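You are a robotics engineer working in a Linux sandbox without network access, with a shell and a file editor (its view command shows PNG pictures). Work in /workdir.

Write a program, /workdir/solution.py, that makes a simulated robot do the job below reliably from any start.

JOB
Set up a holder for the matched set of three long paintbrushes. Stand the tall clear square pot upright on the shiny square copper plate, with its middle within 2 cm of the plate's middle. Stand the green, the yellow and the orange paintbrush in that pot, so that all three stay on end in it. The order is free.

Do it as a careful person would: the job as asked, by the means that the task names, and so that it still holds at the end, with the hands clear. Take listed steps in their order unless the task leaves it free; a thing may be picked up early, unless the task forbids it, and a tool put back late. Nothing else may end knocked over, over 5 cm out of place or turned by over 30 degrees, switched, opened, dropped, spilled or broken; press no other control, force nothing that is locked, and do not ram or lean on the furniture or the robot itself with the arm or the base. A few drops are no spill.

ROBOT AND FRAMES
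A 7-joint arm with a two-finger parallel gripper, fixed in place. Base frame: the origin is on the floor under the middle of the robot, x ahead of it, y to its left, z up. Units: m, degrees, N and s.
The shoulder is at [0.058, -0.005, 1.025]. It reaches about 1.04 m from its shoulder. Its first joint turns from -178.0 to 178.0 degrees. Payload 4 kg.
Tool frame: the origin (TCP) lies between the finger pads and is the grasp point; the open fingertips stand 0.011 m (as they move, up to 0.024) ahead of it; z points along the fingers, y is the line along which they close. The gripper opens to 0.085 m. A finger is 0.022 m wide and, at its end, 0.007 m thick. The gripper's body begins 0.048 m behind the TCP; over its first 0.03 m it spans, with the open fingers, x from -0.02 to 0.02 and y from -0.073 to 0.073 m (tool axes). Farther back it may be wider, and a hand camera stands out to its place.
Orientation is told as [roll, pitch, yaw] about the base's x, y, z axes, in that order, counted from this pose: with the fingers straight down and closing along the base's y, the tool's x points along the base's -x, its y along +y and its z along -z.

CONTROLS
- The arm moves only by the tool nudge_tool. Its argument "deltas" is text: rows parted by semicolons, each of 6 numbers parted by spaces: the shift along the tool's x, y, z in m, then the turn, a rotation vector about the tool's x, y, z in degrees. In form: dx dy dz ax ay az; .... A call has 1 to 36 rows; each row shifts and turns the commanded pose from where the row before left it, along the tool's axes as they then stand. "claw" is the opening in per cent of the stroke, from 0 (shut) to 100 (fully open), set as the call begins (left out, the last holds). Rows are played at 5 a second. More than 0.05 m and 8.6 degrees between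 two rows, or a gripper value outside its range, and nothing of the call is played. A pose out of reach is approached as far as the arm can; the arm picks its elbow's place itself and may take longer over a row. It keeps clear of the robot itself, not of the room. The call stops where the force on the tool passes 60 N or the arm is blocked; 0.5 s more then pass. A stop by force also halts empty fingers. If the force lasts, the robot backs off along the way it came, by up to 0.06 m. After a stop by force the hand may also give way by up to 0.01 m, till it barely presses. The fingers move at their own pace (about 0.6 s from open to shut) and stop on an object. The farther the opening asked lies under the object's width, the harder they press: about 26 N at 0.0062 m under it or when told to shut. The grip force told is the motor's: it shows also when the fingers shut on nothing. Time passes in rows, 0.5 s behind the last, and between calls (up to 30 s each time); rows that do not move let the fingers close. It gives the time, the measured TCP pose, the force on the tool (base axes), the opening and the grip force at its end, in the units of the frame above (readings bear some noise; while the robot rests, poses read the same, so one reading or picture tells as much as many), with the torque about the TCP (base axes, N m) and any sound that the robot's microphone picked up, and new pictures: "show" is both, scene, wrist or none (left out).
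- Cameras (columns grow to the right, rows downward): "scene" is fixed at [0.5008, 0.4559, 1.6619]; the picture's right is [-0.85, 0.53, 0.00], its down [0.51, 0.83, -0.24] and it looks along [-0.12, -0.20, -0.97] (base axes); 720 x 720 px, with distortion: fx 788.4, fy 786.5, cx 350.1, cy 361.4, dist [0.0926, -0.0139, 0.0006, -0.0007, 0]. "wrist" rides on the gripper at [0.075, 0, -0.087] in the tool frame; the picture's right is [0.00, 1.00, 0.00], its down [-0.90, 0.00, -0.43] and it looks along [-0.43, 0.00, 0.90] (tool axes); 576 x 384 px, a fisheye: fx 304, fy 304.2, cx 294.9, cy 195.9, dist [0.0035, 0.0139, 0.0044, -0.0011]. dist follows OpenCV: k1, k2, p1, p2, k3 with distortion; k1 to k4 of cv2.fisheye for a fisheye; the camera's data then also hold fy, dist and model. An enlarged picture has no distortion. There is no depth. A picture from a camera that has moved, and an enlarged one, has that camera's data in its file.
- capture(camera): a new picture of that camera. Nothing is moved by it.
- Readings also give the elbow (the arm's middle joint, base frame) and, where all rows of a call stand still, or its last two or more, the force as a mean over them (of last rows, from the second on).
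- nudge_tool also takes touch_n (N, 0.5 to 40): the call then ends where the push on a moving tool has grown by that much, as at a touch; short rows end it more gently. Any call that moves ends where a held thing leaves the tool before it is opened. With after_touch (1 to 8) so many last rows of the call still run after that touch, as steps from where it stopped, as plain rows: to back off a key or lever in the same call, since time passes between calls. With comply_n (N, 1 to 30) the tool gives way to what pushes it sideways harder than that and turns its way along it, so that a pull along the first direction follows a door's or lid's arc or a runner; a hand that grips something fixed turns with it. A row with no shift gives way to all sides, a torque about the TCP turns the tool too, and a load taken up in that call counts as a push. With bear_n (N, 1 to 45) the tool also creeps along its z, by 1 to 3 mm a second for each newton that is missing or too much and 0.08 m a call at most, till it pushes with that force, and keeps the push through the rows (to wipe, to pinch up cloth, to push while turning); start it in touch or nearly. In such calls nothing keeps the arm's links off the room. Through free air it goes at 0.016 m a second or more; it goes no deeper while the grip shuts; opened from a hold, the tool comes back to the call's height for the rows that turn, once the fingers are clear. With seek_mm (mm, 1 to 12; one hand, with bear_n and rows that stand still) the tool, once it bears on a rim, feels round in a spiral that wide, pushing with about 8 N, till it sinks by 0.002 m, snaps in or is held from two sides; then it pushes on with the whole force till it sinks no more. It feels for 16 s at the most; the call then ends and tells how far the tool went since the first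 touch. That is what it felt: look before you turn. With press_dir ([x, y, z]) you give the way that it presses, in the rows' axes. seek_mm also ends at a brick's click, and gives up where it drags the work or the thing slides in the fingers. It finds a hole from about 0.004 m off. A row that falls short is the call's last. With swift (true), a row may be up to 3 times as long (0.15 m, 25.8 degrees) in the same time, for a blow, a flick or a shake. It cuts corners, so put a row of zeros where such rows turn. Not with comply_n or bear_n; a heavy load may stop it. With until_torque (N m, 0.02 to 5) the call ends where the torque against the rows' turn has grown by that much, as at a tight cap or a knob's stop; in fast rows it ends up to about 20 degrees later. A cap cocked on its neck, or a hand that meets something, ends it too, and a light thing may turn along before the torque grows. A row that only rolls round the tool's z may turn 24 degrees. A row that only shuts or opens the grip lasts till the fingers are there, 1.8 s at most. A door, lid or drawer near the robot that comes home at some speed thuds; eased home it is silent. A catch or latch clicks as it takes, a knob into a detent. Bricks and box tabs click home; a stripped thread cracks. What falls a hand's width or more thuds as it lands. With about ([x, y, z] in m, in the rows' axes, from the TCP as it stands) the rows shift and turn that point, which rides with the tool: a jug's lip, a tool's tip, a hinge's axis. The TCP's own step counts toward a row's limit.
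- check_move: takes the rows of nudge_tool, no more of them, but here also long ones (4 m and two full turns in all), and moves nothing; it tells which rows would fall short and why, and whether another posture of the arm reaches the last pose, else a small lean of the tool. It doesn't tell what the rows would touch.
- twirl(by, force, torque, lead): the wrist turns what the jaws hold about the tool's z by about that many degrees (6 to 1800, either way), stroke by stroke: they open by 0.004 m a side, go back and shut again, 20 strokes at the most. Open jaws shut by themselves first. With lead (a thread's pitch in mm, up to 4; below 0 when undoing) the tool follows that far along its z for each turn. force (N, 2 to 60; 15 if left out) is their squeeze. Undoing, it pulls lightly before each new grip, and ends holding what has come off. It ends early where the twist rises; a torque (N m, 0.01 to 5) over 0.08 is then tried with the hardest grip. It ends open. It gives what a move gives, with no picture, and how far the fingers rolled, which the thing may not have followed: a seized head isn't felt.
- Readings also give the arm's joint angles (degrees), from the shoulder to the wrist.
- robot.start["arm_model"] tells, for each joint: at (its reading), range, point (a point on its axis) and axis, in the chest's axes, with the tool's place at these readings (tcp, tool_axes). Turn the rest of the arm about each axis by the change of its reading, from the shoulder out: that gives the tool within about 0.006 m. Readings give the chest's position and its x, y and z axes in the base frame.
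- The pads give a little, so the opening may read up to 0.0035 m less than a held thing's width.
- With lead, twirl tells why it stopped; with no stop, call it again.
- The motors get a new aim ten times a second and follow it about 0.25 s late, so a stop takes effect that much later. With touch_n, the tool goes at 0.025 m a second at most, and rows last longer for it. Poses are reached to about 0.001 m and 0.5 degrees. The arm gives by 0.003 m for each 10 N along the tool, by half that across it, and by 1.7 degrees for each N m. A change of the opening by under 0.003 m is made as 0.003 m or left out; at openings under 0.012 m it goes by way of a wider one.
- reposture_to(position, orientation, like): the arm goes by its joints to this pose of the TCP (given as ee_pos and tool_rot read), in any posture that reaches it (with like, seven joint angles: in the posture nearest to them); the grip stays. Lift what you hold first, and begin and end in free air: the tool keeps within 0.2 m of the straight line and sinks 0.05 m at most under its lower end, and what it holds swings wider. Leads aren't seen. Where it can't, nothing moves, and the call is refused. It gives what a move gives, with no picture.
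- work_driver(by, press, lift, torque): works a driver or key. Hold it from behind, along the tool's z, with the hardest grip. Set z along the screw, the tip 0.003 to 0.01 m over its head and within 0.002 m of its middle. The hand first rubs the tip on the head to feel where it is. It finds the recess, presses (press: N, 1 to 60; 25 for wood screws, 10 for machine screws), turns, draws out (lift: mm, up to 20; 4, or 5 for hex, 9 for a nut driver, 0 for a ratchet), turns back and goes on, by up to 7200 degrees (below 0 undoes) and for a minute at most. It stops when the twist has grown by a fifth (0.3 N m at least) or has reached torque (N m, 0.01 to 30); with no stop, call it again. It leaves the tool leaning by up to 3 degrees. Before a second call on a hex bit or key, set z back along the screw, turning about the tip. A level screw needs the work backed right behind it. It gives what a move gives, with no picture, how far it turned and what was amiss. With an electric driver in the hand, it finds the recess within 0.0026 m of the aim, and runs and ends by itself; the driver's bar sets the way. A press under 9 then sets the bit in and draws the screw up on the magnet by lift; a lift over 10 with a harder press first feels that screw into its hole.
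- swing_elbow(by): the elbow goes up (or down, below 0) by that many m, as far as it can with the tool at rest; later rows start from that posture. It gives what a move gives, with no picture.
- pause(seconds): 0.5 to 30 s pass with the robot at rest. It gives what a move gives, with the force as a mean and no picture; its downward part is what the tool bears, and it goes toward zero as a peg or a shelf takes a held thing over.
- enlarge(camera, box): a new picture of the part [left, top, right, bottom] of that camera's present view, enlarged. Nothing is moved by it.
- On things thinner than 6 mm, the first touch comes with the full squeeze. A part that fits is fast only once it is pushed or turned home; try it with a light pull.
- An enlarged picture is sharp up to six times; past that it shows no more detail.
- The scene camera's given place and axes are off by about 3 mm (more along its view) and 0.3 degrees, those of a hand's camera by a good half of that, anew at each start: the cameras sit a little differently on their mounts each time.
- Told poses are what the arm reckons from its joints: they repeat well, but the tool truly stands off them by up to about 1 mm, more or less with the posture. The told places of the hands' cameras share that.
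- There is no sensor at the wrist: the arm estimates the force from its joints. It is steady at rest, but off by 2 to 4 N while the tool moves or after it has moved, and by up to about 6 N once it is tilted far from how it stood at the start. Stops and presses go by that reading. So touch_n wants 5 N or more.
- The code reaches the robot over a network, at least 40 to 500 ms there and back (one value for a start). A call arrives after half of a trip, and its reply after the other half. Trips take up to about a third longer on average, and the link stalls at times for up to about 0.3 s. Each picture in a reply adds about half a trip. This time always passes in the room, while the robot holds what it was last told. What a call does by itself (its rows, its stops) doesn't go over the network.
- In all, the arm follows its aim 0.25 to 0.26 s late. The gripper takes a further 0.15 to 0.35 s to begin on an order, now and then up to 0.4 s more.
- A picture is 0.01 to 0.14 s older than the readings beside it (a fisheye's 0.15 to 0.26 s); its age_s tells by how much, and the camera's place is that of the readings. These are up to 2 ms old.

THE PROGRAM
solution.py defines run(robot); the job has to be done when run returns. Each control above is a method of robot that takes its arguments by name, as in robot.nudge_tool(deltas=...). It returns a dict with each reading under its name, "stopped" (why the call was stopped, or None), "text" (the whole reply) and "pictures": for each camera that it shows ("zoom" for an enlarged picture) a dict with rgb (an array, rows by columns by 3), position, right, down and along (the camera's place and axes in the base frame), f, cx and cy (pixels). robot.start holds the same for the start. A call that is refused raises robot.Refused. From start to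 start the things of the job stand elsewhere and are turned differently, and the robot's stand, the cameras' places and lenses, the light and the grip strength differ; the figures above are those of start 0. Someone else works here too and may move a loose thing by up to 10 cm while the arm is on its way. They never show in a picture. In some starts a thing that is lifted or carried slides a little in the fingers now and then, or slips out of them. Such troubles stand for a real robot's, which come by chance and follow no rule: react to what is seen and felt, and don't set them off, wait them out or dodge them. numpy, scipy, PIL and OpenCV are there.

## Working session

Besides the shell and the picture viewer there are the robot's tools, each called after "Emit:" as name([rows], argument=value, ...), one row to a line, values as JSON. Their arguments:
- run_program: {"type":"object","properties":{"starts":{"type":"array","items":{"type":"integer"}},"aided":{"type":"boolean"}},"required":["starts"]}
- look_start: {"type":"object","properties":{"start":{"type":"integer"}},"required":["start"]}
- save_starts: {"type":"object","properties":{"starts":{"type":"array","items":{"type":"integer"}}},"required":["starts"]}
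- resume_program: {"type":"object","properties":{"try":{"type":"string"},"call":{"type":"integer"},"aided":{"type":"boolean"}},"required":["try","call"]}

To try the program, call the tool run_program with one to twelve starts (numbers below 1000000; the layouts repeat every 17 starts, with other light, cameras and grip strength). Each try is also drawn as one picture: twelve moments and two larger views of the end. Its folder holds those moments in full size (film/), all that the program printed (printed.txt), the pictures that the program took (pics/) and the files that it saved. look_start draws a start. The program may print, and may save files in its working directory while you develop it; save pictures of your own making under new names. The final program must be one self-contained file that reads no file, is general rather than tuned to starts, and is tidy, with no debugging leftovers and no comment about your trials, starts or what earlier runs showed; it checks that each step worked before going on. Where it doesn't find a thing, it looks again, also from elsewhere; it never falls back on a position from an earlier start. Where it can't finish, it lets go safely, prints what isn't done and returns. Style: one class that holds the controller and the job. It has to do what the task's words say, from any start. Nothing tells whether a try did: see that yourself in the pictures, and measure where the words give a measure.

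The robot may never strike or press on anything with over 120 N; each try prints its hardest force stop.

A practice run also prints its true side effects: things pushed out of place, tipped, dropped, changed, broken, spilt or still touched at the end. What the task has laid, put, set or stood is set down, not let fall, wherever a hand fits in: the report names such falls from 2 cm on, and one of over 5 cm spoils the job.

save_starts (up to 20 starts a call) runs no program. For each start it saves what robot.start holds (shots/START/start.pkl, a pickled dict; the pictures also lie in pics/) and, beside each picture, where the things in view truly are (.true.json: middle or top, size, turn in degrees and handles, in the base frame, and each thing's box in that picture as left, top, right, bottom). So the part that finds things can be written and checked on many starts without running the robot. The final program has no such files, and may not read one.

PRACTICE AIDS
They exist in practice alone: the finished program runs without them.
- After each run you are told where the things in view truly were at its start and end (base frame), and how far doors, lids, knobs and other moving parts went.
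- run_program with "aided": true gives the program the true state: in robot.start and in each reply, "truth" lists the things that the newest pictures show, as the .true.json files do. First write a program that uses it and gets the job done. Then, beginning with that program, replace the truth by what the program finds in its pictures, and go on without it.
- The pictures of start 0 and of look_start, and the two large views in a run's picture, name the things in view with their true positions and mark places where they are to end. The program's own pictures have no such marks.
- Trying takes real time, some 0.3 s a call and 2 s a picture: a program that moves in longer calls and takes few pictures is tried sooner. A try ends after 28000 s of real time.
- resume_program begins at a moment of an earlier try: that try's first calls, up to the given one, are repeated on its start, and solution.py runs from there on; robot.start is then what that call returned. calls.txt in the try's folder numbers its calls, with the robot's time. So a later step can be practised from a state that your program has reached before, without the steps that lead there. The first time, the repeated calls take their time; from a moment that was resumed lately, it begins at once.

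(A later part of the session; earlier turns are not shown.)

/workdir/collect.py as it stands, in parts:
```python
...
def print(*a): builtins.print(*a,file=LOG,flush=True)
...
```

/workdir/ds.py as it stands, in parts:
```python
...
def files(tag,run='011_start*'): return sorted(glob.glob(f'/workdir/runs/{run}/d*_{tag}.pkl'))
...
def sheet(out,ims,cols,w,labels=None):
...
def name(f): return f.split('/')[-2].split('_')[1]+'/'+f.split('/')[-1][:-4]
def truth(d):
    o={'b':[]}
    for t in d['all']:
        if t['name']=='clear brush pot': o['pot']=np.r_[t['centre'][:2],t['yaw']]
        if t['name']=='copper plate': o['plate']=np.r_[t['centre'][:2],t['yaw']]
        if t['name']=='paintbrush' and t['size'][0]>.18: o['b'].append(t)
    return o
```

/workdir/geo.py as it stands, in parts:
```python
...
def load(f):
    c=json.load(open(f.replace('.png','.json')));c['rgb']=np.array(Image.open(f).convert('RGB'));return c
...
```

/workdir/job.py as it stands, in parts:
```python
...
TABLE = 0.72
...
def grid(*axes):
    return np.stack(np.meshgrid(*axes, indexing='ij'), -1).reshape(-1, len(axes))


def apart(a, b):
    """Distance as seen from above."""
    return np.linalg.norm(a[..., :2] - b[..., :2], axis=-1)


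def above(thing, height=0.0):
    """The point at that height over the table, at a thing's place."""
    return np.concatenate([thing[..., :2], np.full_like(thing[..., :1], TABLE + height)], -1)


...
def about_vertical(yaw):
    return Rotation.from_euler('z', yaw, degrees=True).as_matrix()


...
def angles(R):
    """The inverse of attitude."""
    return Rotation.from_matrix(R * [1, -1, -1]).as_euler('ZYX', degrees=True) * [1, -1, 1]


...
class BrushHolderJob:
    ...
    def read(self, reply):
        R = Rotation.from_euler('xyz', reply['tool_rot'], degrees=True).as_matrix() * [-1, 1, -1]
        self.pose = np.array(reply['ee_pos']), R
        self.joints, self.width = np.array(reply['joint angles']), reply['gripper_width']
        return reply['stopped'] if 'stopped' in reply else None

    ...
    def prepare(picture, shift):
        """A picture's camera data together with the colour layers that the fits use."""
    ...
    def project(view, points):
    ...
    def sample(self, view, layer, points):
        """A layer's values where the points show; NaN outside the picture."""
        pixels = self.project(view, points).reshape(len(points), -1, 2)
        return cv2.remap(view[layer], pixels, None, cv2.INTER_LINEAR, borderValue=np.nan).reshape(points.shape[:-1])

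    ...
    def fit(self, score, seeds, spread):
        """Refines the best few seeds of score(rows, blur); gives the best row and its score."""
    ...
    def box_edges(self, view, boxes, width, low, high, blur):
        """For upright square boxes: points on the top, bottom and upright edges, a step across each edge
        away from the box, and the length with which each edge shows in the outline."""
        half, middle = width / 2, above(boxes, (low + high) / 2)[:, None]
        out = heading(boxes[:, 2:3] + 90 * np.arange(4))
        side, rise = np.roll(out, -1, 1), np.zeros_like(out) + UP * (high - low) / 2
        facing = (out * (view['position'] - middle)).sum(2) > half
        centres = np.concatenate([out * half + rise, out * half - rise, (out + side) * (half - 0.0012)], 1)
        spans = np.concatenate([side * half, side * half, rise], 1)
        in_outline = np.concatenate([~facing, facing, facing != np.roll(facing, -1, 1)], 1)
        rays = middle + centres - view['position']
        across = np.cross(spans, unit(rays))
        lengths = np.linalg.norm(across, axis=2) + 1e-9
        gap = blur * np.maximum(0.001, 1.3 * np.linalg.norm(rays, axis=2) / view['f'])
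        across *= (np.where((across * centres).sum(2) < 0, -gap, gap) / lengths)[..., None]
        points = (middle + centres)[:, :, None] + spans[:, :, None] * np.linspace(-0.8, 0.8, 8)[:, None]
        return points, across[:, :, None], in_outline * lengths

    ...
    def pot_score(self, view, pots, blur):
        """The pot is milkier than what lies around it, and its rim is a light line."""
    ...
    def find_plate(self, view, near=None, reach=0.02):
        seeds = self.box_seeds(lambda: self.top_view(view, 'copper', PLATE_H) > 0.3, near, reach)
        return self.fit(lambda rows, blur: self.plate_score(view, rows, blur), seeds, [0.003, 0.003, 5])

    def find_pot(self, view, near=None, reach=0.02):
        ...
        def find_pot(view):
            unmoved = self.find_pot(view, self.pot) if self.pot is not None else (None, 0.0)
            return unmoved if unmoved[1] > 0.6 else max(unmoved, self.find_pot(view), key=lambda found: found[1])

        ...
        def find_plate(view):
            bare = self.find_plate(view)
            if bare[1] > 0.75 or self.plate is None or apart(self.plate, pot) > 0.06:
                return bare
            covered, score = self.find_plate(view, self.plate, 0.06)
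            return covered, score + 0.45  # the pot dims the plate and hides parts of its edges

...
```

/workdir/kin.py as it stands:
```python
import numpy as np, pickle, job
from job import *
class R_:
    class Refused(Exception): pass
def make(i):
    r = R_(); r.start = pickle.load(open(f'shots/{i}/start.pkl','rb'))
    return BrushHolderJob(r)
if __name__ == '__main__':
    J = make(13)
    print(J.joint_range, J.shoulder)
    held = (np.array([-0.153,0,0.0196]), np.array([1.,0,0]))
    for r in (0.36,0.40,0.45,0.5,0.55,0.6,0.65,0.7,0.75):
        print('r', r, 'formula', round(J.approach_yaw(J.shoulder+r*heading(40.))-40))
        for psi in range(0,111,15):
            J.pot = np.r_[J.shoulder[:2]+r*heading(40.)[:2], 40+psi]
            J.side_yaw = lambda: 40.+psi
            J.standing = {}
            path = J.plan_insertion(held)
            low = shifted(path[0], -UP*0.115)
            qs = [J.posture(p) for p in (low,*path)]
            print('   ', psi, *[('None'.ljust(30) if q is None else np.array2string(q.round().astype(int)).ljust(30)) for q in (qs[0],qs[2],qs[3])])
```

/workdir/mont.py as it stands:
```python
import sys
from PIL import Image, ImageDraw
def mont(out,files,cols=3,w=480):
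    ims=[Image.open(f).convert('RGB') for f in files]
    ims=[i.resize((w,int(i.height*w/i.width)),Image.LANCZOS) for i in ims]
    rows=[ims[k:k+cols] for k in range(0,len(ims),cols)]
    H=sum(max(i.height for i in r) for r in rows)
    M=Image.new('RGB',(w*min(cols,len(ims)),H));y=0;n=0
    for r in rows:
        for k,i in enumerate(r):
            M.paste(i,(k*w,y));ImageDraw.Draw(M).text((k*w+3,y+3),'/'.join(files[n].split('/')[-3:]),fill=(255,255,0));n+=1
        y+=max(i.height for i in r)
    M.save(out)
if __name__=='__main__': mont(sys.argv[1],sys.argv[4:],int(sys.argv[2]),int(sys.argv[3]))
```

Emit:
run_program(starts=[13,2,7,9])

```text
start 13: the program ran to its end; ended at 281 s after 146 calls; force stops 0; side effects: none; picture: runs/014_start13/film.png
truly, at the start (base frame, m): clear brush pot middle [0.553, 0.504, 0.779], turned -5.0 degrees; copper plate middle [0.282, 0.34, 0.721], turned 49.0 degrees; paintbrush middle [0.557, 0.129, 0.725], turned -60.0 degrees; clear pot top [0.553, 0.504, 0.724], turned -5.0 degrees; paintbrush middle [0.454, 0.116, 0.725], turned 140.0 degrees; paintbrush middle [0.459, 0.311, 0.725], turned -86.0 degrees; wet plaster plaque middle [0.601, 0.367, 0.724], turned -45.0 degrees; rainbow picture disc middle [0.691, 0.355, 0.721], turned -45.0 degrees; powdered star tile middle [0.672, 0.432, 0.722], turned -45.0 degrees; fish picture disc middle [0.742, 0.304, 0.721], turned -45.0 degrees; badge shell middle [0.739, 0.403, 0.722], turned -45.0 degrees; scratch art board middle [0.779, 0.2, 0.721], turned -45.0 degrees; badge shell middle [0.79, 0.352, 0.722], turned -45.0 degrees; puff paint bottle lid middle [0.476, 0.615, 0.778], turned -45.0 degrees; wooden stylus middle [0.822, 0.242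, 0.724], turned -45.0 degrees; dry clay piece middle [0.312, 0.542, 0.73], turned -95.0 degrees
truly, at the end (base frame, m): clear brush pot middle [0.285, 0.343, 0.781], turned -39.0 degrees; copper plate middle [0.282, 0.34, 0.721], turned 49.0 degrees; paintbrush middle [0.266, 0.329, 0.815], turned 157.0 degrees; clear pot top [0.285, 0.343, 0.726], turned -39.0 degrees; paintbrush middle [0.29, 0.368, 0.812], turned 127.0 degrees; paintbrush middle [0.266, 0.337, 0.809], turned 173.0 degrees
Done: the pot stands on the plate with the three brushes in it.

start 2: the program ran to its end; ended at 246 s after 131 calls; force stops 0; side effects: none; picture: runs/014_start2/film.png
truly, at the start (base frame, m): clear brush pot middle [0.433, 0.432, 0.779], turned -160.0 degrees; copper plate middle [0.292, 0.313, 0.721], turned 30.0 degrees; paintbrush middle [0.452, 0.238, 0.725], turned -46.0 degrees; clear pot top [0.433, 0.432, 0.724], turned -160.0 degrees; paintbrush middle [0.543, 0.221, 0.725], turned 133.0 degrees; paintbrush middle [0.57, 0.252, 0.725], turned 129.0 degrees
truly, at the end (base frame, m): clear brush pot middle [0.292, 0.315, 0.781], turned -131.0 degrees; copper plate middle [0.292, 0.313, 0.721], turned 29.0 degrees; paintbrush middle [0.271, 0.309, 0.812], turned 151.0 degrees; clear pot top [0.292, 0.315, 0.726], turned -131.0 degrees; paintbrush middle [0.283, 0.324, 0.812], turned 141.0 degrees; paintbrush middle [0.296, 0.338, 0.812], turned 127.0 degrees
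Setback: the yellow brush is no longer between the fingers. Looking again.
Done: the pot stands on the plate with the three brushes in it.

start 7: the program ran to its end; ended at 264 s after 118 calls; force stops 0; side effects: copper plate tipped; copper plate on the floor; copper plate was pushed out of place; picture: runs/014_start7/film.png
truly, at the start (base frame, m): clear brush pot middle [0.38, 0.449, 0.779], turned -141.0 degrees; copper plate middle [0.213, 0.358, 0.721], turned -43.0 degrees; paintbrush middle [0.551, 0.105, 0.725], turned -5.0 degrees; clear pot top [0.38, 0.449, 0.724], turned -141.0 degrees; paintbrush middle [0.416, 0.242, 0.725], turned -44.0 degrees; paintbrush middle [0.54, 0.323, 0.725], turned 146.0 degrees; scratch art board middle [0.744, 0.235, 0.721], turned -45.0 degrees; blank plywood gift tag middle [0.857, 0.105, 0.721], turned -45.0 degrees
truly, at the end (base frame, m): clear brush pot middle [0.214, 0.364, 0.779], turned -117.0 degrees; copper plate middle [-0.007, 0.433, 0.007], turned 155.0 degrees; paintbrush middle [0.204, 0.37, 0.81], turned 153.0 degrees; clear pot top [0.214, 0.364, 0.724], turned -117.0 degrees; paintbrush middle [0.195, 0.354, 0.81], turned 163.0 degrees; paintbrush middle [0.214, 0.389, 0.81], turned 138.0 degrees
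Done: the pot stands on the plate with the three brushes in it.

start 9: the program ran to its end; ended at 249 s after 118 calls; force stops 0; side effects: none; picture: runs/014_start9/film.png
truly, at the start (base frame, m): clear brush pot middle [0.503, 0.48, 0.779], turned 90.0 degrees; copper plate middle [0.268, 0.316, 0.721], turned -59.0 degrees; paintbrush middle [0.448, 0.195, 0.725], turned 126.0 degrees; clear pot top [0.503, 0.48, 0.724], turned 90.0 degrees; paintbrush middle [0.44, 0.269, 0.725], turned 140.0 degrees; paintbrush middle [0.626, 0.147, 0.725], turned 51.0 degrees; folded card middle [0.208, 0.511, 0.767], turned -33.0 degrees; dry clay piece middle [0.312, 0.542, 0.73], turned -95.0 degrees; clay hedgehog middle [0.354, 0.578, 0.733], turned 145.0 degrees; clay scraper middle [0.408, 0.587, 0.722], turned -83.0 degrees; dry clay piece middle [0.375, 0.61, 0.729], turned -95.0 degrees; puff paint bottle lid middle [0.476, 0.615, 0.778], turned -45.0 degrees; green paper middle [0.177, 0.53, 0.72], its own corners [[0.027, 0.527, 0.72], [0.159, 0.382, 0.72], [0.326, 0.534, 0.72], [0.194, 0.679, 0.72]], 100% lying open; clay snail middle [0.29, 0.632, 0.738], turned 155.0 degrees; crumpled tissue middle [0.242, 0.607, 0.726], turned 31.0 degrees; clay duck middle [0.32, 0.659, 0.749], turned 120.0 degrees
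truly, at the end (base frame, m): clear brush pot middle [0.268, 0.317, 0.781], turned 53.0 degrees; copper plate middle [0.268, 0.316, 0.721], turned -59.0 degrees; paintbrush middle [0.27, 0.34, 0.812], turned 132.0 degrees; clear pot top [0.268, 0.317, 0.726], turned 53.0 degrees; paintbrush middle [0.245, 0.306, 0.812], turned 157.0 degrees; paintbrush middle [0.255, 0.327, 0.816], turned 143.0 degrees
Done: the pot stands on the plate with the three brushes in it.
```

View /workdir/runs/014_start7/film.png

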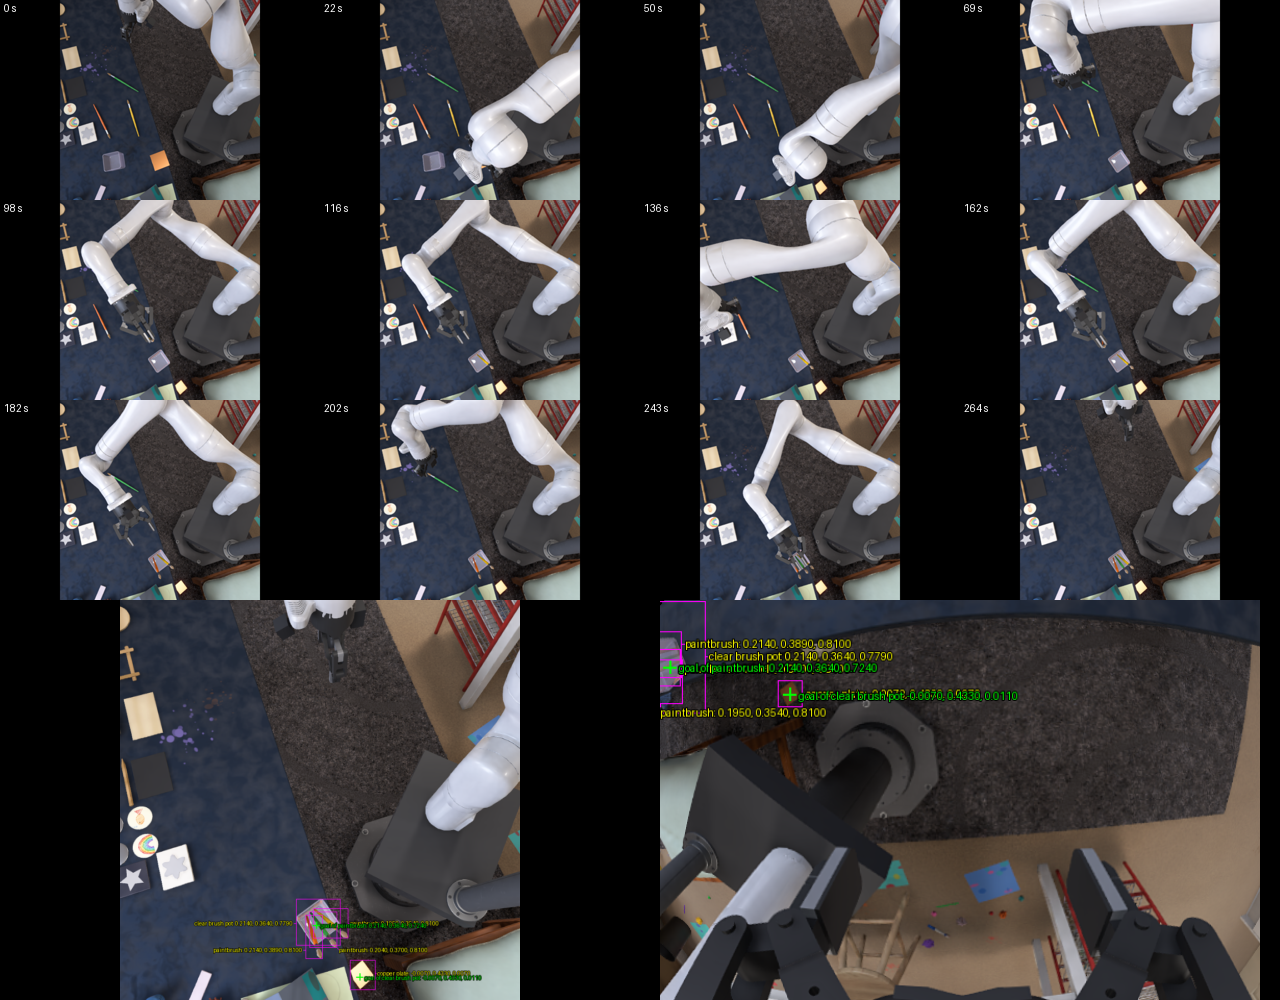

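```bash
cd /workdir && head -60 runs/014_start7/log.txt | cut -c1-200; ls runs/014_start7/pics | head -30
```

```text
t 0.0 [ 0.5411 -0.0508  0.9491] [180.  -0.   0.] w 0.0853 q [  22   33   45   88  -24   69 -152] F [0.0, 0.0, 0.0] 
t 1.5 [ 0.5407 -0.051   1.0207] [180.  -0.   0.] w 0.0853 q [  22   29   47   80  -21   80 -155] F [0.5, -0.6, 0.8] 
t 13.0 [ 0.4136 -0.0731  1.0205] [40. -0.  0.] w 0.0853 q [-11   9   2 101   0  70  52] F [-1.0, -1.3, -0.1] 
t 14.5 [ 0.4137 -0.0731  1.0193] [40. -0.  0.] w 0.0853 q [-11   9   1 102   0  69  52] F [-0.2, -3.1, 1.5] 
    find_pot [] ([ 0.3788  0.4451 38.8061], 0.9615) 0.7s
    find_plate [] ([ 0.212   0.3524 47.3476], 0.9979) 0.2s
t 17.4 [ 0.4137 -0.0731  1.0194] [40. -0.  0.] w 0.0853 q [-11   9   1 102   0  69  52] F [-0.2, -3.1, 1.5] 
t 21.8 [0.2119 0.3522 1.02  ] [67.  5. -0.] w 0.0853 q [ 64   9  -3 102   0  64   0] F [-0.1, -1.1, 1.3] 
t 23.7 [0.2123 0.3526 0.9497] [68.  5.  0.] w 0.0853 q [ 63  14  -4 111   1  51   0] F [1.4, -1.3, -0.9] 
    find_plate [] ([ 0.2116  0.3599 47.1119], 0.9893) 0.0s
    choose_pot_grasp [] (38.8061, 0) 0.0s
t 26.0 [0.2109 0.3494 1.0207] [67.  5.  0.] w 0.0853 q [ 63   8  -4 103   0  64   0] F [-0.1, -1.5, 0.7] 
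t 28.8 [0.379  0.4449 1.0193] [39. -0.  0.] w 0.0853 q [ 54  34  -1  64   0  82 -16] F [-1.8, -2.2, 0.4] 
t 30.8 [0.3788 0.4454 0.9035] [39.  0. -0.] w 0.0853 q [ 54  39  -1  77   1  64 -16] F [-0.2, -1.3, 1.8] 
    find_pot [] ([ 0.3789  0.4515 39.1757], 0.7819) 0.1s
t 32.7 [0.3796 0.4513 0.9029] [39. -0. -0.] w 0.0853 q [ 54  40  -2  76   1  65 -16] F [-1.7, -2.0, -0.8] 
t 37.2 [0.379  0.452  0.8128] [39. -0. -0.] w 0.0853 q [ 54  46  -2  81   1  52 -16] F [-0.3, -0.3, 2.2] 
    feel [] 0.0006 0.0s
    find_pot [0.012] ([ 0.3773  0.4498 39.7427], 0.6345) 0.1s
t 39.5 [0.379  0.4521 0.8136] [39.  0. -0.] w 0.066 q [ 54  46  -1  82   2  52 -17] F [0.2, -1.4, 0.5] 
t 41.1 [0.3794 0.4517 0.8306] [39. -0.  0.] w 0.066 q [ 54  45  -2  80   1  55 -17] F [-0.4, -2.3, 0.4] 
t 44.2 [0.2115 0.3592 0.8327] [62.  0.  0.] w 0.066 q [ 60  29  -9 114   7  37 -11] F [1.6, 0.9, 4.4] 
t 45.9 [0.2113 0.3593 0.8325] [62.  0.  0.] w 0.066 q [ 60  29  -9 114   7  37 -11] F [-1.2, 0.2, 2.5] stopped in row 4: the force on the tool changed by as much as was aske
    feel [0.0015] 0.0225 0.0s
t 47.7 [0.2117 0.3595 0.8325] [62.  0.  0.] w 0.0853 q [ 60  29  -9 114   7  37 -11] F [-0.9, 0.4, 2.2] 
t 49.8 [0.2118 0.3588 0.9227] [62.  0.  0.] w 0.0853 q [ 58  20 -11 108   4  53  -9] F [-0.7, -1.6, 0.4] 
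    find_pot [] ([ 0.2126  0.3667 62.1877], 0.7639) 0.1s
t 52.3 [0.2116 0.3592 1.0196] [62.  0.  0.] w 0.0853 q [ 57  13 -12  97   3  70  -8] F [-1.0, -1.9, -0.6] 
t 56.5 [ 0.4127 -0.0731  1.0197] [40.  0.  0.] w 0.0853 q [-11   9   1 102   0  69  53] F [1.0, -1.3, 1.0] 
t 57.9 [ 0.4141 -0.0725  1.0198] [40. -0. -0.] w 0.0853 q [-10   9   1 102   0  69  51] F [0.0, -1.1, -0.2] 
    find_pot [] ([ 0.2126  0.3598 62.7959], 0.8995) 0.1s
    find_pot [] ([ 0.2125  0.3667 63.0057], 0.8993) 0.1s
    find_plate [] ([ 0.8393  0.1245 44.6836], 0.5452) 0.2s
    find_plate [0.06] ([ 0.2129  0.3652 63.1578], 0.4318) 0.1s
    find_lying ['green'] ([ 0.5524  0.1046 -5.4145], 0.8979) 0.2s
    find_lying ['yellow'] ([  0.4156   0.2423 -43.8679], 0.9158) 0.2s
    find_lying ['orange'] ([  0.5396   0.324  146.3046], 0.9327) 0.4s
    choose_brush_grasp ['yellow'] ((0.1530, 0, 0), True) 0.0s
t 61.5 [ 0.4141 -0.0726  1.0199] [40. -0. -0.] w 0.0605 q [-10   9   1 102   0  69  51] F [0.0, -1.1, -0.2] 
t 68.7 [0.4575 0.2016 1.02  ] [-44.   0.  -0.] w 0.0605 q [ 27  20   0  87   0  73 -70] F [-0.2, -2.2, 0.8] 
t 71.4 [0.4576 0.2029 0.8148] [-44.   0.  -0.] w 0.0605 q [ 28  36   1 105  -1  40 -70] F [-1.3, -0.3, -0.2] 
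    find_lying ['yellow'] ([  0.4173   0.2437 -44.3595], 0.9568) 0.2s
    plan_carry []  0.0s
t 74.4 [0.4576 0.203  0.8151] [-44.   0.  -0.] w 0.0192 q [ 28  36   1 105  -1  40 -70] F [-1.4, -0.3, -0.3] 
t 75.9 [0.4579 0.2038 0.7887] [-44.  -0.   0.] w 0.0192 q [ 27  39   0 106  -1  36 -70] F [0.5, -1.3, 3.7] 
t 78.6 [0.4593 0.2027 0.7483] [-45.   0.   0.] w 0.0192 q [ 28  44   1 106  -1  30 -70] F [0.8, -2.6, 1.1] 
    feel [] 0.0008 0.0s
t 79.8 [0.4585 0.2041 0.7448] [-45.   0.   0.] w 0.0192 q [ 28  44   1 106  -1  30 -70] F [1.1, -1.8, 0.4] 
    feel [0.002] 0.0010 0.0s
    find_lying ['yellow', 0.012] ([  0.417    0.2433 -44.5793], 0.8854) 0.2s
t 82.5 [0.4581 0.2035 0.7451] [-45.   0.   0.] w 0.0085 q [ 28  44   1 107  -1  29 -70] F [1.0, -2.7, 1.8] 
t 83.9 [0.4592 0.2027 0.7621] [-44.  -0.  -0.] w 0.0085 q [ 28  42   1 106  -1  33 -70] F [-2.0, -2.0, 0.6] 
t 90.4 [0.4415 0.3687 0.7638] [105.   0.  -0.] w 0.0085 q [ 24  55 -36  88  39  50  31] F [0.0, -2.6, -1.7] 
t 94.5 [0.468  0.2382 0.896 ] [114.  75.  -9.] w 0.0085 q [-44  94 -84  97  20  51  87] F [1.9, -2.0, 1.9] 
t 98.3 [0.2824 0.3146 1.0102] [162.  74.  -9.] w 0.0085 q [-16  85 -93  89  11  80  87] F [1.2, -1.7, 1.7] 
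    find_pot [0.11] ([ 0.2126  0.3667 63.0178], 0.8995) 0.5s
    find_pot [0.004] ([ 0.2126  0.3667 62.9561], 0.8994) 0.1s
    find_held ['yellow'] (([-0.1502 -0.      0.0222], [ 0.9999  0.     -0.0161]), 0.8824) 0.2s
t 102.5 [0.1952 0.3592 1.0086] [162.  74.  -9.] w 0.0085 q [-11  83 -93 102  12  63  82] F [1.8, -4.0, -0.3] 
t 108.3 [0.1988 0.3497 0.8845] [162.  74.  -9.] w 0.0085 q [-12  94 -82 103  21  60  91] F [2.3, -1.5, 0.4] 
000_scene.json
000_scene.png
000_wrist.json
000_wrist.png
005_scene.json
005_scene.png
010_wrist.json
010_wrist.png
015_wrist.json
015_wrist.png
019_wrist.json
019_wrist.png
028_wrist.json
028_wrist.png
033_scene.json
033_scene.png
038_wrist.json
038_wrist.png
046_wrist.json
046_wrist.png
054_scene.json
054_scene.png
055_wrist.json
055_wrist.png
065_wrist.json
065_wrist.png
066_scene.json
066_scene.png
071_scene.json
071_scene.png
```

```bash
cd /workdir && sed -n 12,24p runs/014_start7/calls.txt; cat > solution.py <<'EOF'
import numpy as np, pickle
from scipy.spatial.transform import Rotation
def run(robot):
    def pose(r): return np.array(r['ee_pos']), Rotation.from_euler('xyz', r['tool_rot'], degrees=True).as_matrix() * [-1, 1, -1]
    p, R = pose(robot.start)
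    d = (np.array([0.2115, 0.3592, p[2]]) - p) / 8
    r = robot.capture(camera='wrist'); pickle.dump(({k: v for k, v in robot.start.items() if k != 'pictures'}, r['pictures']), open('s0.pkl', 'wb'))
    for i in range(8):
        v = d @ R
        r = robot.nudge_tool(deltas='%f %f %f 0 0 0; 0 0 0 0 0 0' % tuple(v), show='wrist')
        print(r['time_s'], r['ee_pos'], r['gripper_width'], r['grip_force'], r['contact_force'], r['stopped'], r.get('sound'))
        pickle.dump((r, r['pictures']), open(f's{i+1}.pkl', 'wb'))
EOF
```

```text
12 31.2 s capture
13 32.7 s nudge_tool
14 37.2 s nudge_tool
15 37.5 s capture
16 39.5 s nudge_tool
17 41.1 s nudge_tool
18 44.2 s nudge_tool
19 45.9 s nudge_tool
20 47.7 s nudge_tool
21 49.8 s nudge_tool
22 50.2 s capture
23 52.3 s nudge_tool
24 56.5 s reposture_to
```

Emit:
resume_program(try="014_start7", call=17)

```text
start 7: the program ran to its end; ended at 53 s after 9 calls; force stops 0; side effects: copper plate tipped; copper plate on the floor; copper plate was pushed out of place; clear pot is still touched; picture: runs/015_start7/film.png
truly, at the start (base frame, m): clear brush pot middle [0.38, 0.449, 0.779], turned -141.0 degrees; copper plate middle [0.213, 0.358, 0.721], turned -43.0 degrees; paintbrush middle [0.551, 0.105, 0.725], turned -5.0 degrees; clear pot top [0.38, 0.449, 0.724], turned -141.0 degrees; paintbrush middle [0.416, 0.242, 0.725], turned -44.0 degrees; paintbrush middle [0.54, 0.323, 0.725], turned 146.0 degrees; scratch art board middle [0.744, 0.235, 0.721], turned -45.0 degrees; blank plywood gift tag middle [0.857, 0.105, 0.721], turned -45.0 degrees
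truly, at the end (base frame, m): clear brush pot middle [0.209, 0.358, 0.779], turned -141.0 degrees; paintbrush middle [0.551, 0.105, 0.725], turned -5.0 degrees; paintbrush middle [0.416, 0.242, 0.725], turned -44.0 degrees; paintbrush middle [0.54, 0.323, 0.725], turned 146.0 degrees; folded card middle [0.172, 0.546, 0.767], turned -33.0 degrees; green paper middle [0.141, 0.566, 0.72], its own corners [[-0.009, 0.562, 0.72], [0.123, 0.417, 0.72], [0.291, 0.57, 0.72], [0.159, 0.715, 0.72]], 100% lying open; dry clay piece middle [0.277, 0.577, 0.73], turned -95.0 degrees; clay hedgehog middle [0.319, 0.614, 0.733], turned 145.0 degrees; crumpled tissue middle [0.206, 0.642, 0.726], turned 31.0 degrees; clay snail middle [0.254, 0.668, 0.738], turned 155.0 degrees; clay scraper middle [0.373, 0.622, 0.722], turned -83.0 degrees; dry clay piece middle [0.215, 0.696, 0.728], turned -95.0 degrees; wet plaster plaque middle [0.566, 0.402, 0.724], turned -45.0 degrees; slime cup middle [0.096, 0.701, 0.737], turned -45.0 degrees; puff paint bottle lid middle [0.441, 0.651, 0.778], turned -45.0 degrees; puff paint bottle middle [0.441, 0.651, 0.746], turned -45.0 degrees
43.0 [0.3583, 0.44, 0.8322] 0.066 19.2 [0.3, 1.5, 3.3] None None
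44.4 [0.3374, 0.4288, 0.8324] 0.066 18.7 [1.2, -1.1, 2.5] None None
45.8 [0.316, 0.417, 0.8322] 0.066 19.2 [0.2, -0.5, 2.4] None None
47.3 [0.2955, 0.4056, 0.8327] 0.066 19.0 [2.8, -0.5, 4.9] None None
48.7 [0.274, 0.3938, 0.8324] 0.066 19.1 [0.9, 1.6, 4.5] None None
50.2 [0.2524, 0.3817, 0.8323] 0.066 19.2 [0.0, -0.2, 3.1] None None
51.6 [0.2319, 0.3703, 0.8324] 0.066 18.3 [1.6, 1.5, 3.8] None None
53.0 [0.2108, 0.359, 0.8323] 0.066 18.6 [1.6, 0.6, 4.7] None None
```

```bash
cd /workdir; ls runs/015_start7 runs/015_start7/pics; python3 mont.py v/slip.png 3 560 runs/014_start7/pics/019_wrist.png $(ls runs/015_start7/pics/*wrist.png | head -8)
```

```text
runs/015_start7:
calls.txt
film
film.png
pics
printed.txt
s0.pkl
s1.pkl
s2.pkl
s3.pkl
s4.pkl
s5.pkl
s6.pkl
s7.pkl
s8.pkl
solution.py

runs/015_start7/pics:
023_wrist.json
023_wrist.png
024_wrist.json
024_wrist.png
026_wrist.json
026_wrist.png
027_wrist.json
027_wrist.png
028_wrist.json
028_wrist.png
029_wrist.json
029_wrist.png
031_wrist.json
031_wrist.png
032_wrist.json
032_wrist.png
033_wrist.json
033_wrist.png
```

View /workdir/v/slip.png

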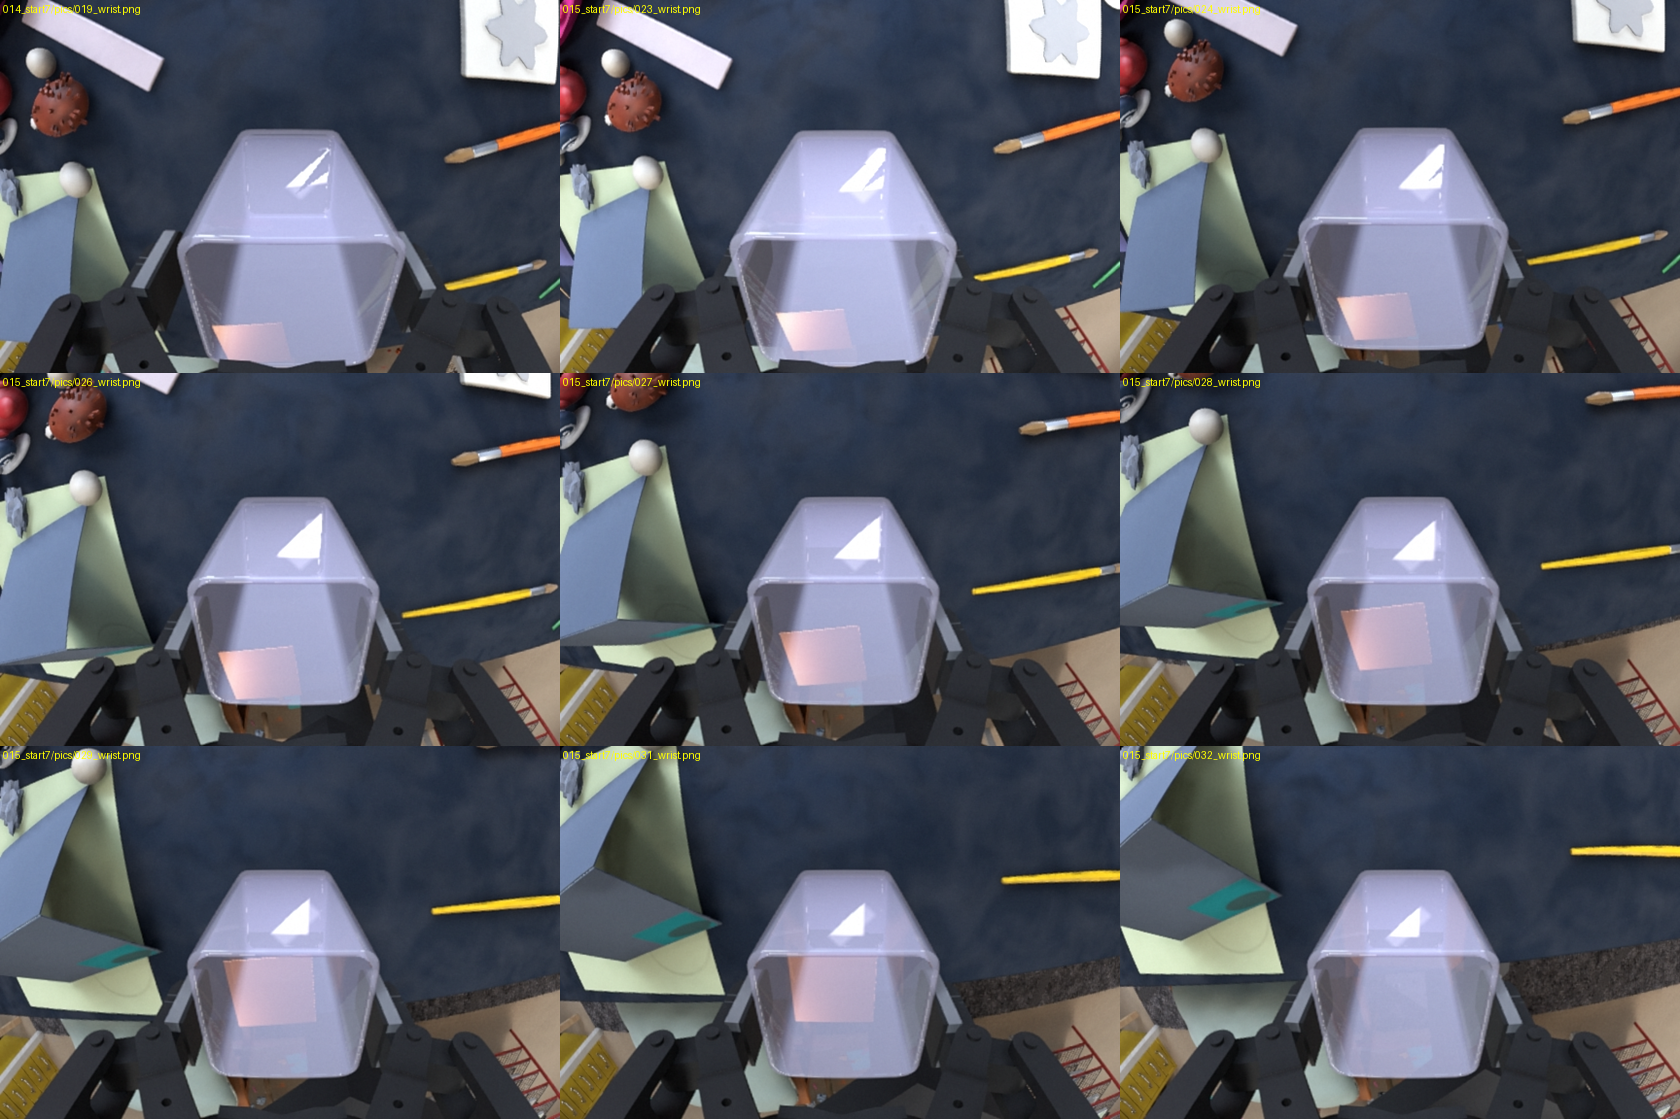

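```bash
cd /workdir && python3 - <<'EOF'
s=open('job.py').read()
s=s.replace('''        """For upright square boxes: points on the top, bottom and upright edges, a step across each edge
        away from the box, and the length with which each edge shows in the outline."""
        half, middle = width / 2, above(boxes, (low + high) / 2)[:, None]
''','''        """For upright square boxes (x, y, yaw and, if lifted, by how much): points on the top, bottom and upright
        edges, a step across each edge away from the box, and the length with which each edge shows in the outline."""
        half, middle = width / 2, above(boxes, (low + high) / 2 + boxes[:, 3:].sum(1, keepdims=True))[:, None]
''')
s=s.replace("np.full_like(thing[..., :1], TABLE + height)]","np.zeros_like(thing[..., :1]) + TABLE + height]")
open('job.py','w').write(s)
EOF
cat > t8.py <<'EOF'
import pickle, numpy as np, json, cv2, glob
from kin import make
from job import *
J=make(7)
def loadpic(f):
    d=json.load(open(f[:-4]+'.json')); d['rgb']=cv2.imread(f)[...,::-1].copy(); return d
if __name__=='__main__':
  for i in range(9):
    r,p=pickle.load(open(f'runs/015_start7/s{i}.pkl','rb'))
    J.read(r); view=J.prepare(p['wrist'],0)
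    seeds=np.r_[J.pose[0][:2],angles(J.pose[1])[0],0]+grid([-.004,0,.004],[-.004,0,.004],[0],np.arange(-0.002,0.04,0.003))
    print(i,J.pose[0],J.fit(lambda rows,blur:J.pot_score(view,rows,blur),seeds,[.002,.002,1,.002]))
  print(json.load(open('runs/014_start7/pics/033_scene.json')).keys())
EOF
python3 t8.py; cat ds.py
```

```text
0 [0.3793 0.4513 0.8307] (array([3.75075506e-01, 4.51097264e-01, 3.86125575e+01, 1.40806499e-02]), 0.7299846098417173)
1 [0.3583 0.44   0.8322] (array([3.54177604e-01, 4.39098226e-01, 3.87900562e+01, 7.44827860e-03]), 0.8601092743659043)
2 [0.3374 0.4288 0.8324] (array([ 3.33465786e-01,  4.28635297e-01,  3.92642942e+01, -2.68019705e-03]), 0.807543125332396)
3 [0.316  0.417  0.8322] (array([ 3.12339711e-01,  4.16947921e-01,  3.91774034e+01, -2.62117684e-03]), 0.8233037338262807)
4 [0.2955 0.4056 0.8327] (array([ 2.92321541e-01,  4.05466210e-01,  3.88504400e+01, -2.48878809e-03]), 0.8291110337074317)
5 [0.274  0.3938 0.8324] (array([ 2.70613995e-01,  3.93907892e-01,  3.87090244e+01, -2.67611150e-03]), 0.8275443581396298)
6 [0.2524 0.3817 0.8323] (array([ 2.48920258e-01,  3.82136339e-01,  3.85797973e+01, -2.55277362e-03]), 0.8262646194656688)
7 [0.2319 0.3703 0.8324] (array([ 2.28615237e-01,  3.70375991e-01,  3.87704275e+01, -2.63582658e-03]), 0.8122482561698852)
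8 [0.2108 0.359  0.8323] (array([ 2.07110469e-01,  3.58861418e-01,  3.87043846e+01, -2.55610789e-03]), 0.7879832465784222)
dict_keys(['position', 'right', 'down', 'along', 'f', 'cx', 'cy', 'fy', 'dist', 'model', 'age_s'])
import pickle,glob,numpy as np,cv2
from PIL import Image, ImageDraw
def hd(a): a=np.radians(a); return np.array([np.cos(a),np.sin(a),0])
def files(tag,run='011_start*'): return sorted(glob.glob(f'/workdir/runs/{run}/d*_{tag}.pkl'))
def get(f): return pickle.load(open(f,'rb'))
def sheet(out,ims,cols,w,labels=None):
    ims=[Image.fromarray(i) for i in ims]
    ims=[i.resize((w,int(i.height*w/i.width)),Image.LANCZOS) for i in ims]
    rows=[ims[k:k+cols] for k in range(0,len(ims),cols)]
    M=Image.new('RGB',(w*min(cols,len(ims)),sum(max(i.height for i in r) for r in rows)));y=0;n=0
    for r in rows:
        for k,i in enumerate(r):
            M.paste(i,(k*w,y))
            if labels: ImageDraw.Draw(M).text((k*w+3,y+3),labels[n],fill=(255,255,0))
            n+=1
        y+=max(i.height for i in r)
    M.save(out)
def name(f): return f.split('/')[-2].split('_')[1]+'/'+f.split('/')[-1][:-4]
def truth(d):
    o={'b':[]}
    for t in d['all']:
        if t['name']=='clear brush pot': o['pot']=np.r_[t['centre'][:2],t['yaw']]
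        if t['name']=='copper plate': o['plate']=np.r_[t['centre'][:2],t['yaw']]
        if t['name']=='paintbrush' and t['size'][0]>.18: o['b'].append(t)
    return o
```

```bash
cd /workdir && cat > t9.py <<'EOF'
import pickle, numpy as np, json, cv2, glob, ds
from kin import make
from job import *
from t8 import loadpic
J=make(7)
items=[]
for f in ds.files('survey'):
    d=ds.get(f); T=ds.truth(d)
    if 'pot' in T and 'plate' in T and apart(T['pot'],T['plate'])<0.03:
        items.append((ds.name(f),d['pictures']['scene'] if 'pictures' in d else d['pics']['scene'],T['pot'],T['plate']))
seen={}
it2=[]
for it in items:
    k=it[0].split('/')[0]; seen.setdefault(k,[]).append(it)
for k,v in seen.items(): it2+= [v[0],v[-1]]
for run,pot,plate in [('014_start7',[.214,.364,-117],[.214,.364,-117]),('014_start13',[.285,.343,-39],[.282,.34,49]),('014_start2',[.292,.315,-131],[.292,.313,29]),('014_start9',[.268,.317,53],[.268,.316,-59])]:
    fs=sorted(glob.glob(f'runs/{run}/pics/*scene.png'))
    for f in (fs[3] if run[-2:]=='13' else fs[2],fs[-1]): it2.append((run[4:]+'/'+f[-13:-10],loadpic(f),np.array(pot),np.array(plate)))
ims=[];labels=[]
for n,pic,pot,plate in it2:
    v=J.prepare(pic,0)
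    p,s=J.find_pot(v,pot)
    pl,sc=J.find_plate(v,p,0.06)
    pts=above(pl,0.002)+grid(np.linspace(-.025,.025,9),np.linspace(-.025,.025,9),[0])@about_vertical(-pl[2])
    cool=J.sample(v,'cool',pts[None])[0]; cop=J.sample(v,'copper',pts[None])[0]; li=J.sample(v,'light',pts[None])[0]
    print(n,'pot %.2f plate %.2f err %.3f'%(s,sc,apart(pl-p,plate-pot)),'cool %.2f copper %.2f light %.2f'%(np.median(cool),cop.mean(),np.median(li)))
    c=J.project(v,above(p,.05)[None])[0].astype(int)
    rgb=np.pad(pic['rgb'],((70,70),(70,70),(0,0)))
    ims.append(rgb[c[1]:c[1]+140,c[0]:c[0]+140]); labels.append(n+' %.2f'%sc)
ds.sheet('v/covered.png',ims,6,260,labels)
EOF
python3 t9.py
```

```text
start13/d07_survey pot 0.89 plate 0.66 err 0.001 cool -0.12 copper 0.76 light -0.48
start13/d29_survey pot 0.86 plate 0.59 err 0.000 cool -0.12 copper 0.65 light -0.52
start14/d07_survey pot 0.75 plate 0.76 err 0.001 cool -0.04 copper 0.64 light -0.24
start14/d30_survey pot 0.75 plate 0.57 err 0.001 cool -0.03 copper 0.46 light -0.29
start15/d07_survey pot 0.84 plate 0.69 err 0.001 cool -0.05 copper 0.34 light -0.71
start15/d28_survey pot 0.81 plate 0.56 err 0.001 cool -0.08 copper 0.41 light -0.79
start16/d07_survey pot 0.85 plate 0.60 err 0.002 cool -0.03 copper 0.21 light -0.58
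start16/d26_survey pot 0.79 plate 0.59 err 0.001 cool -0.02 copper 0.18 light -0.63
start18/d07_survey pot 0.86 plate 0.84 err 0.001 cool -0.07 copper 0.84 light -0.10
start18/d29_survey pot 0.83 plate 0.75 err 0.002 cool -0.09 copper 0.81 light -0.21
start25/d07_survey pot 0.87 plate 0.50 err 0.002 cool -0.01 copper 0.07 light -0.56
start25/d28_survey pot 0.83 plate 0.43 err 0.002 cool -0.01 copper 0.11 light -0.59
start7/033 pot 0.90 plate 0.43 err 0.001 cool 0.07 copper 0.05 light -0.44
start7/142 pot 0.82 plate 0.50 err 0.001 cool 0.04 copper 0.20 light -0.53
start13/054 pot 0.92 plate 0.69 err 0.002 cool -0.12 copper 0.70 light -0.36
start13/172 pot 0.83 plate 0.62 err 0.001 cool -0.12 copper 0.57 light -0.55
start2/032 pot 0.87 plate 0.66 err 0.000 cool -0.10 copper 0.83 light -0.23
start2/155 pot 0.82 plate 0.59 err 0.001 cool -0.11 copper 0.73 light -0.35
start9/033 pot 0.75 plate 0.67 err 0.001 cool -0.08 copper 0.36 light -0.53
start9/142 pot 0.75 plate 0.55 err 0.002 cool -0.05 copper 0.26 light -0.61
```

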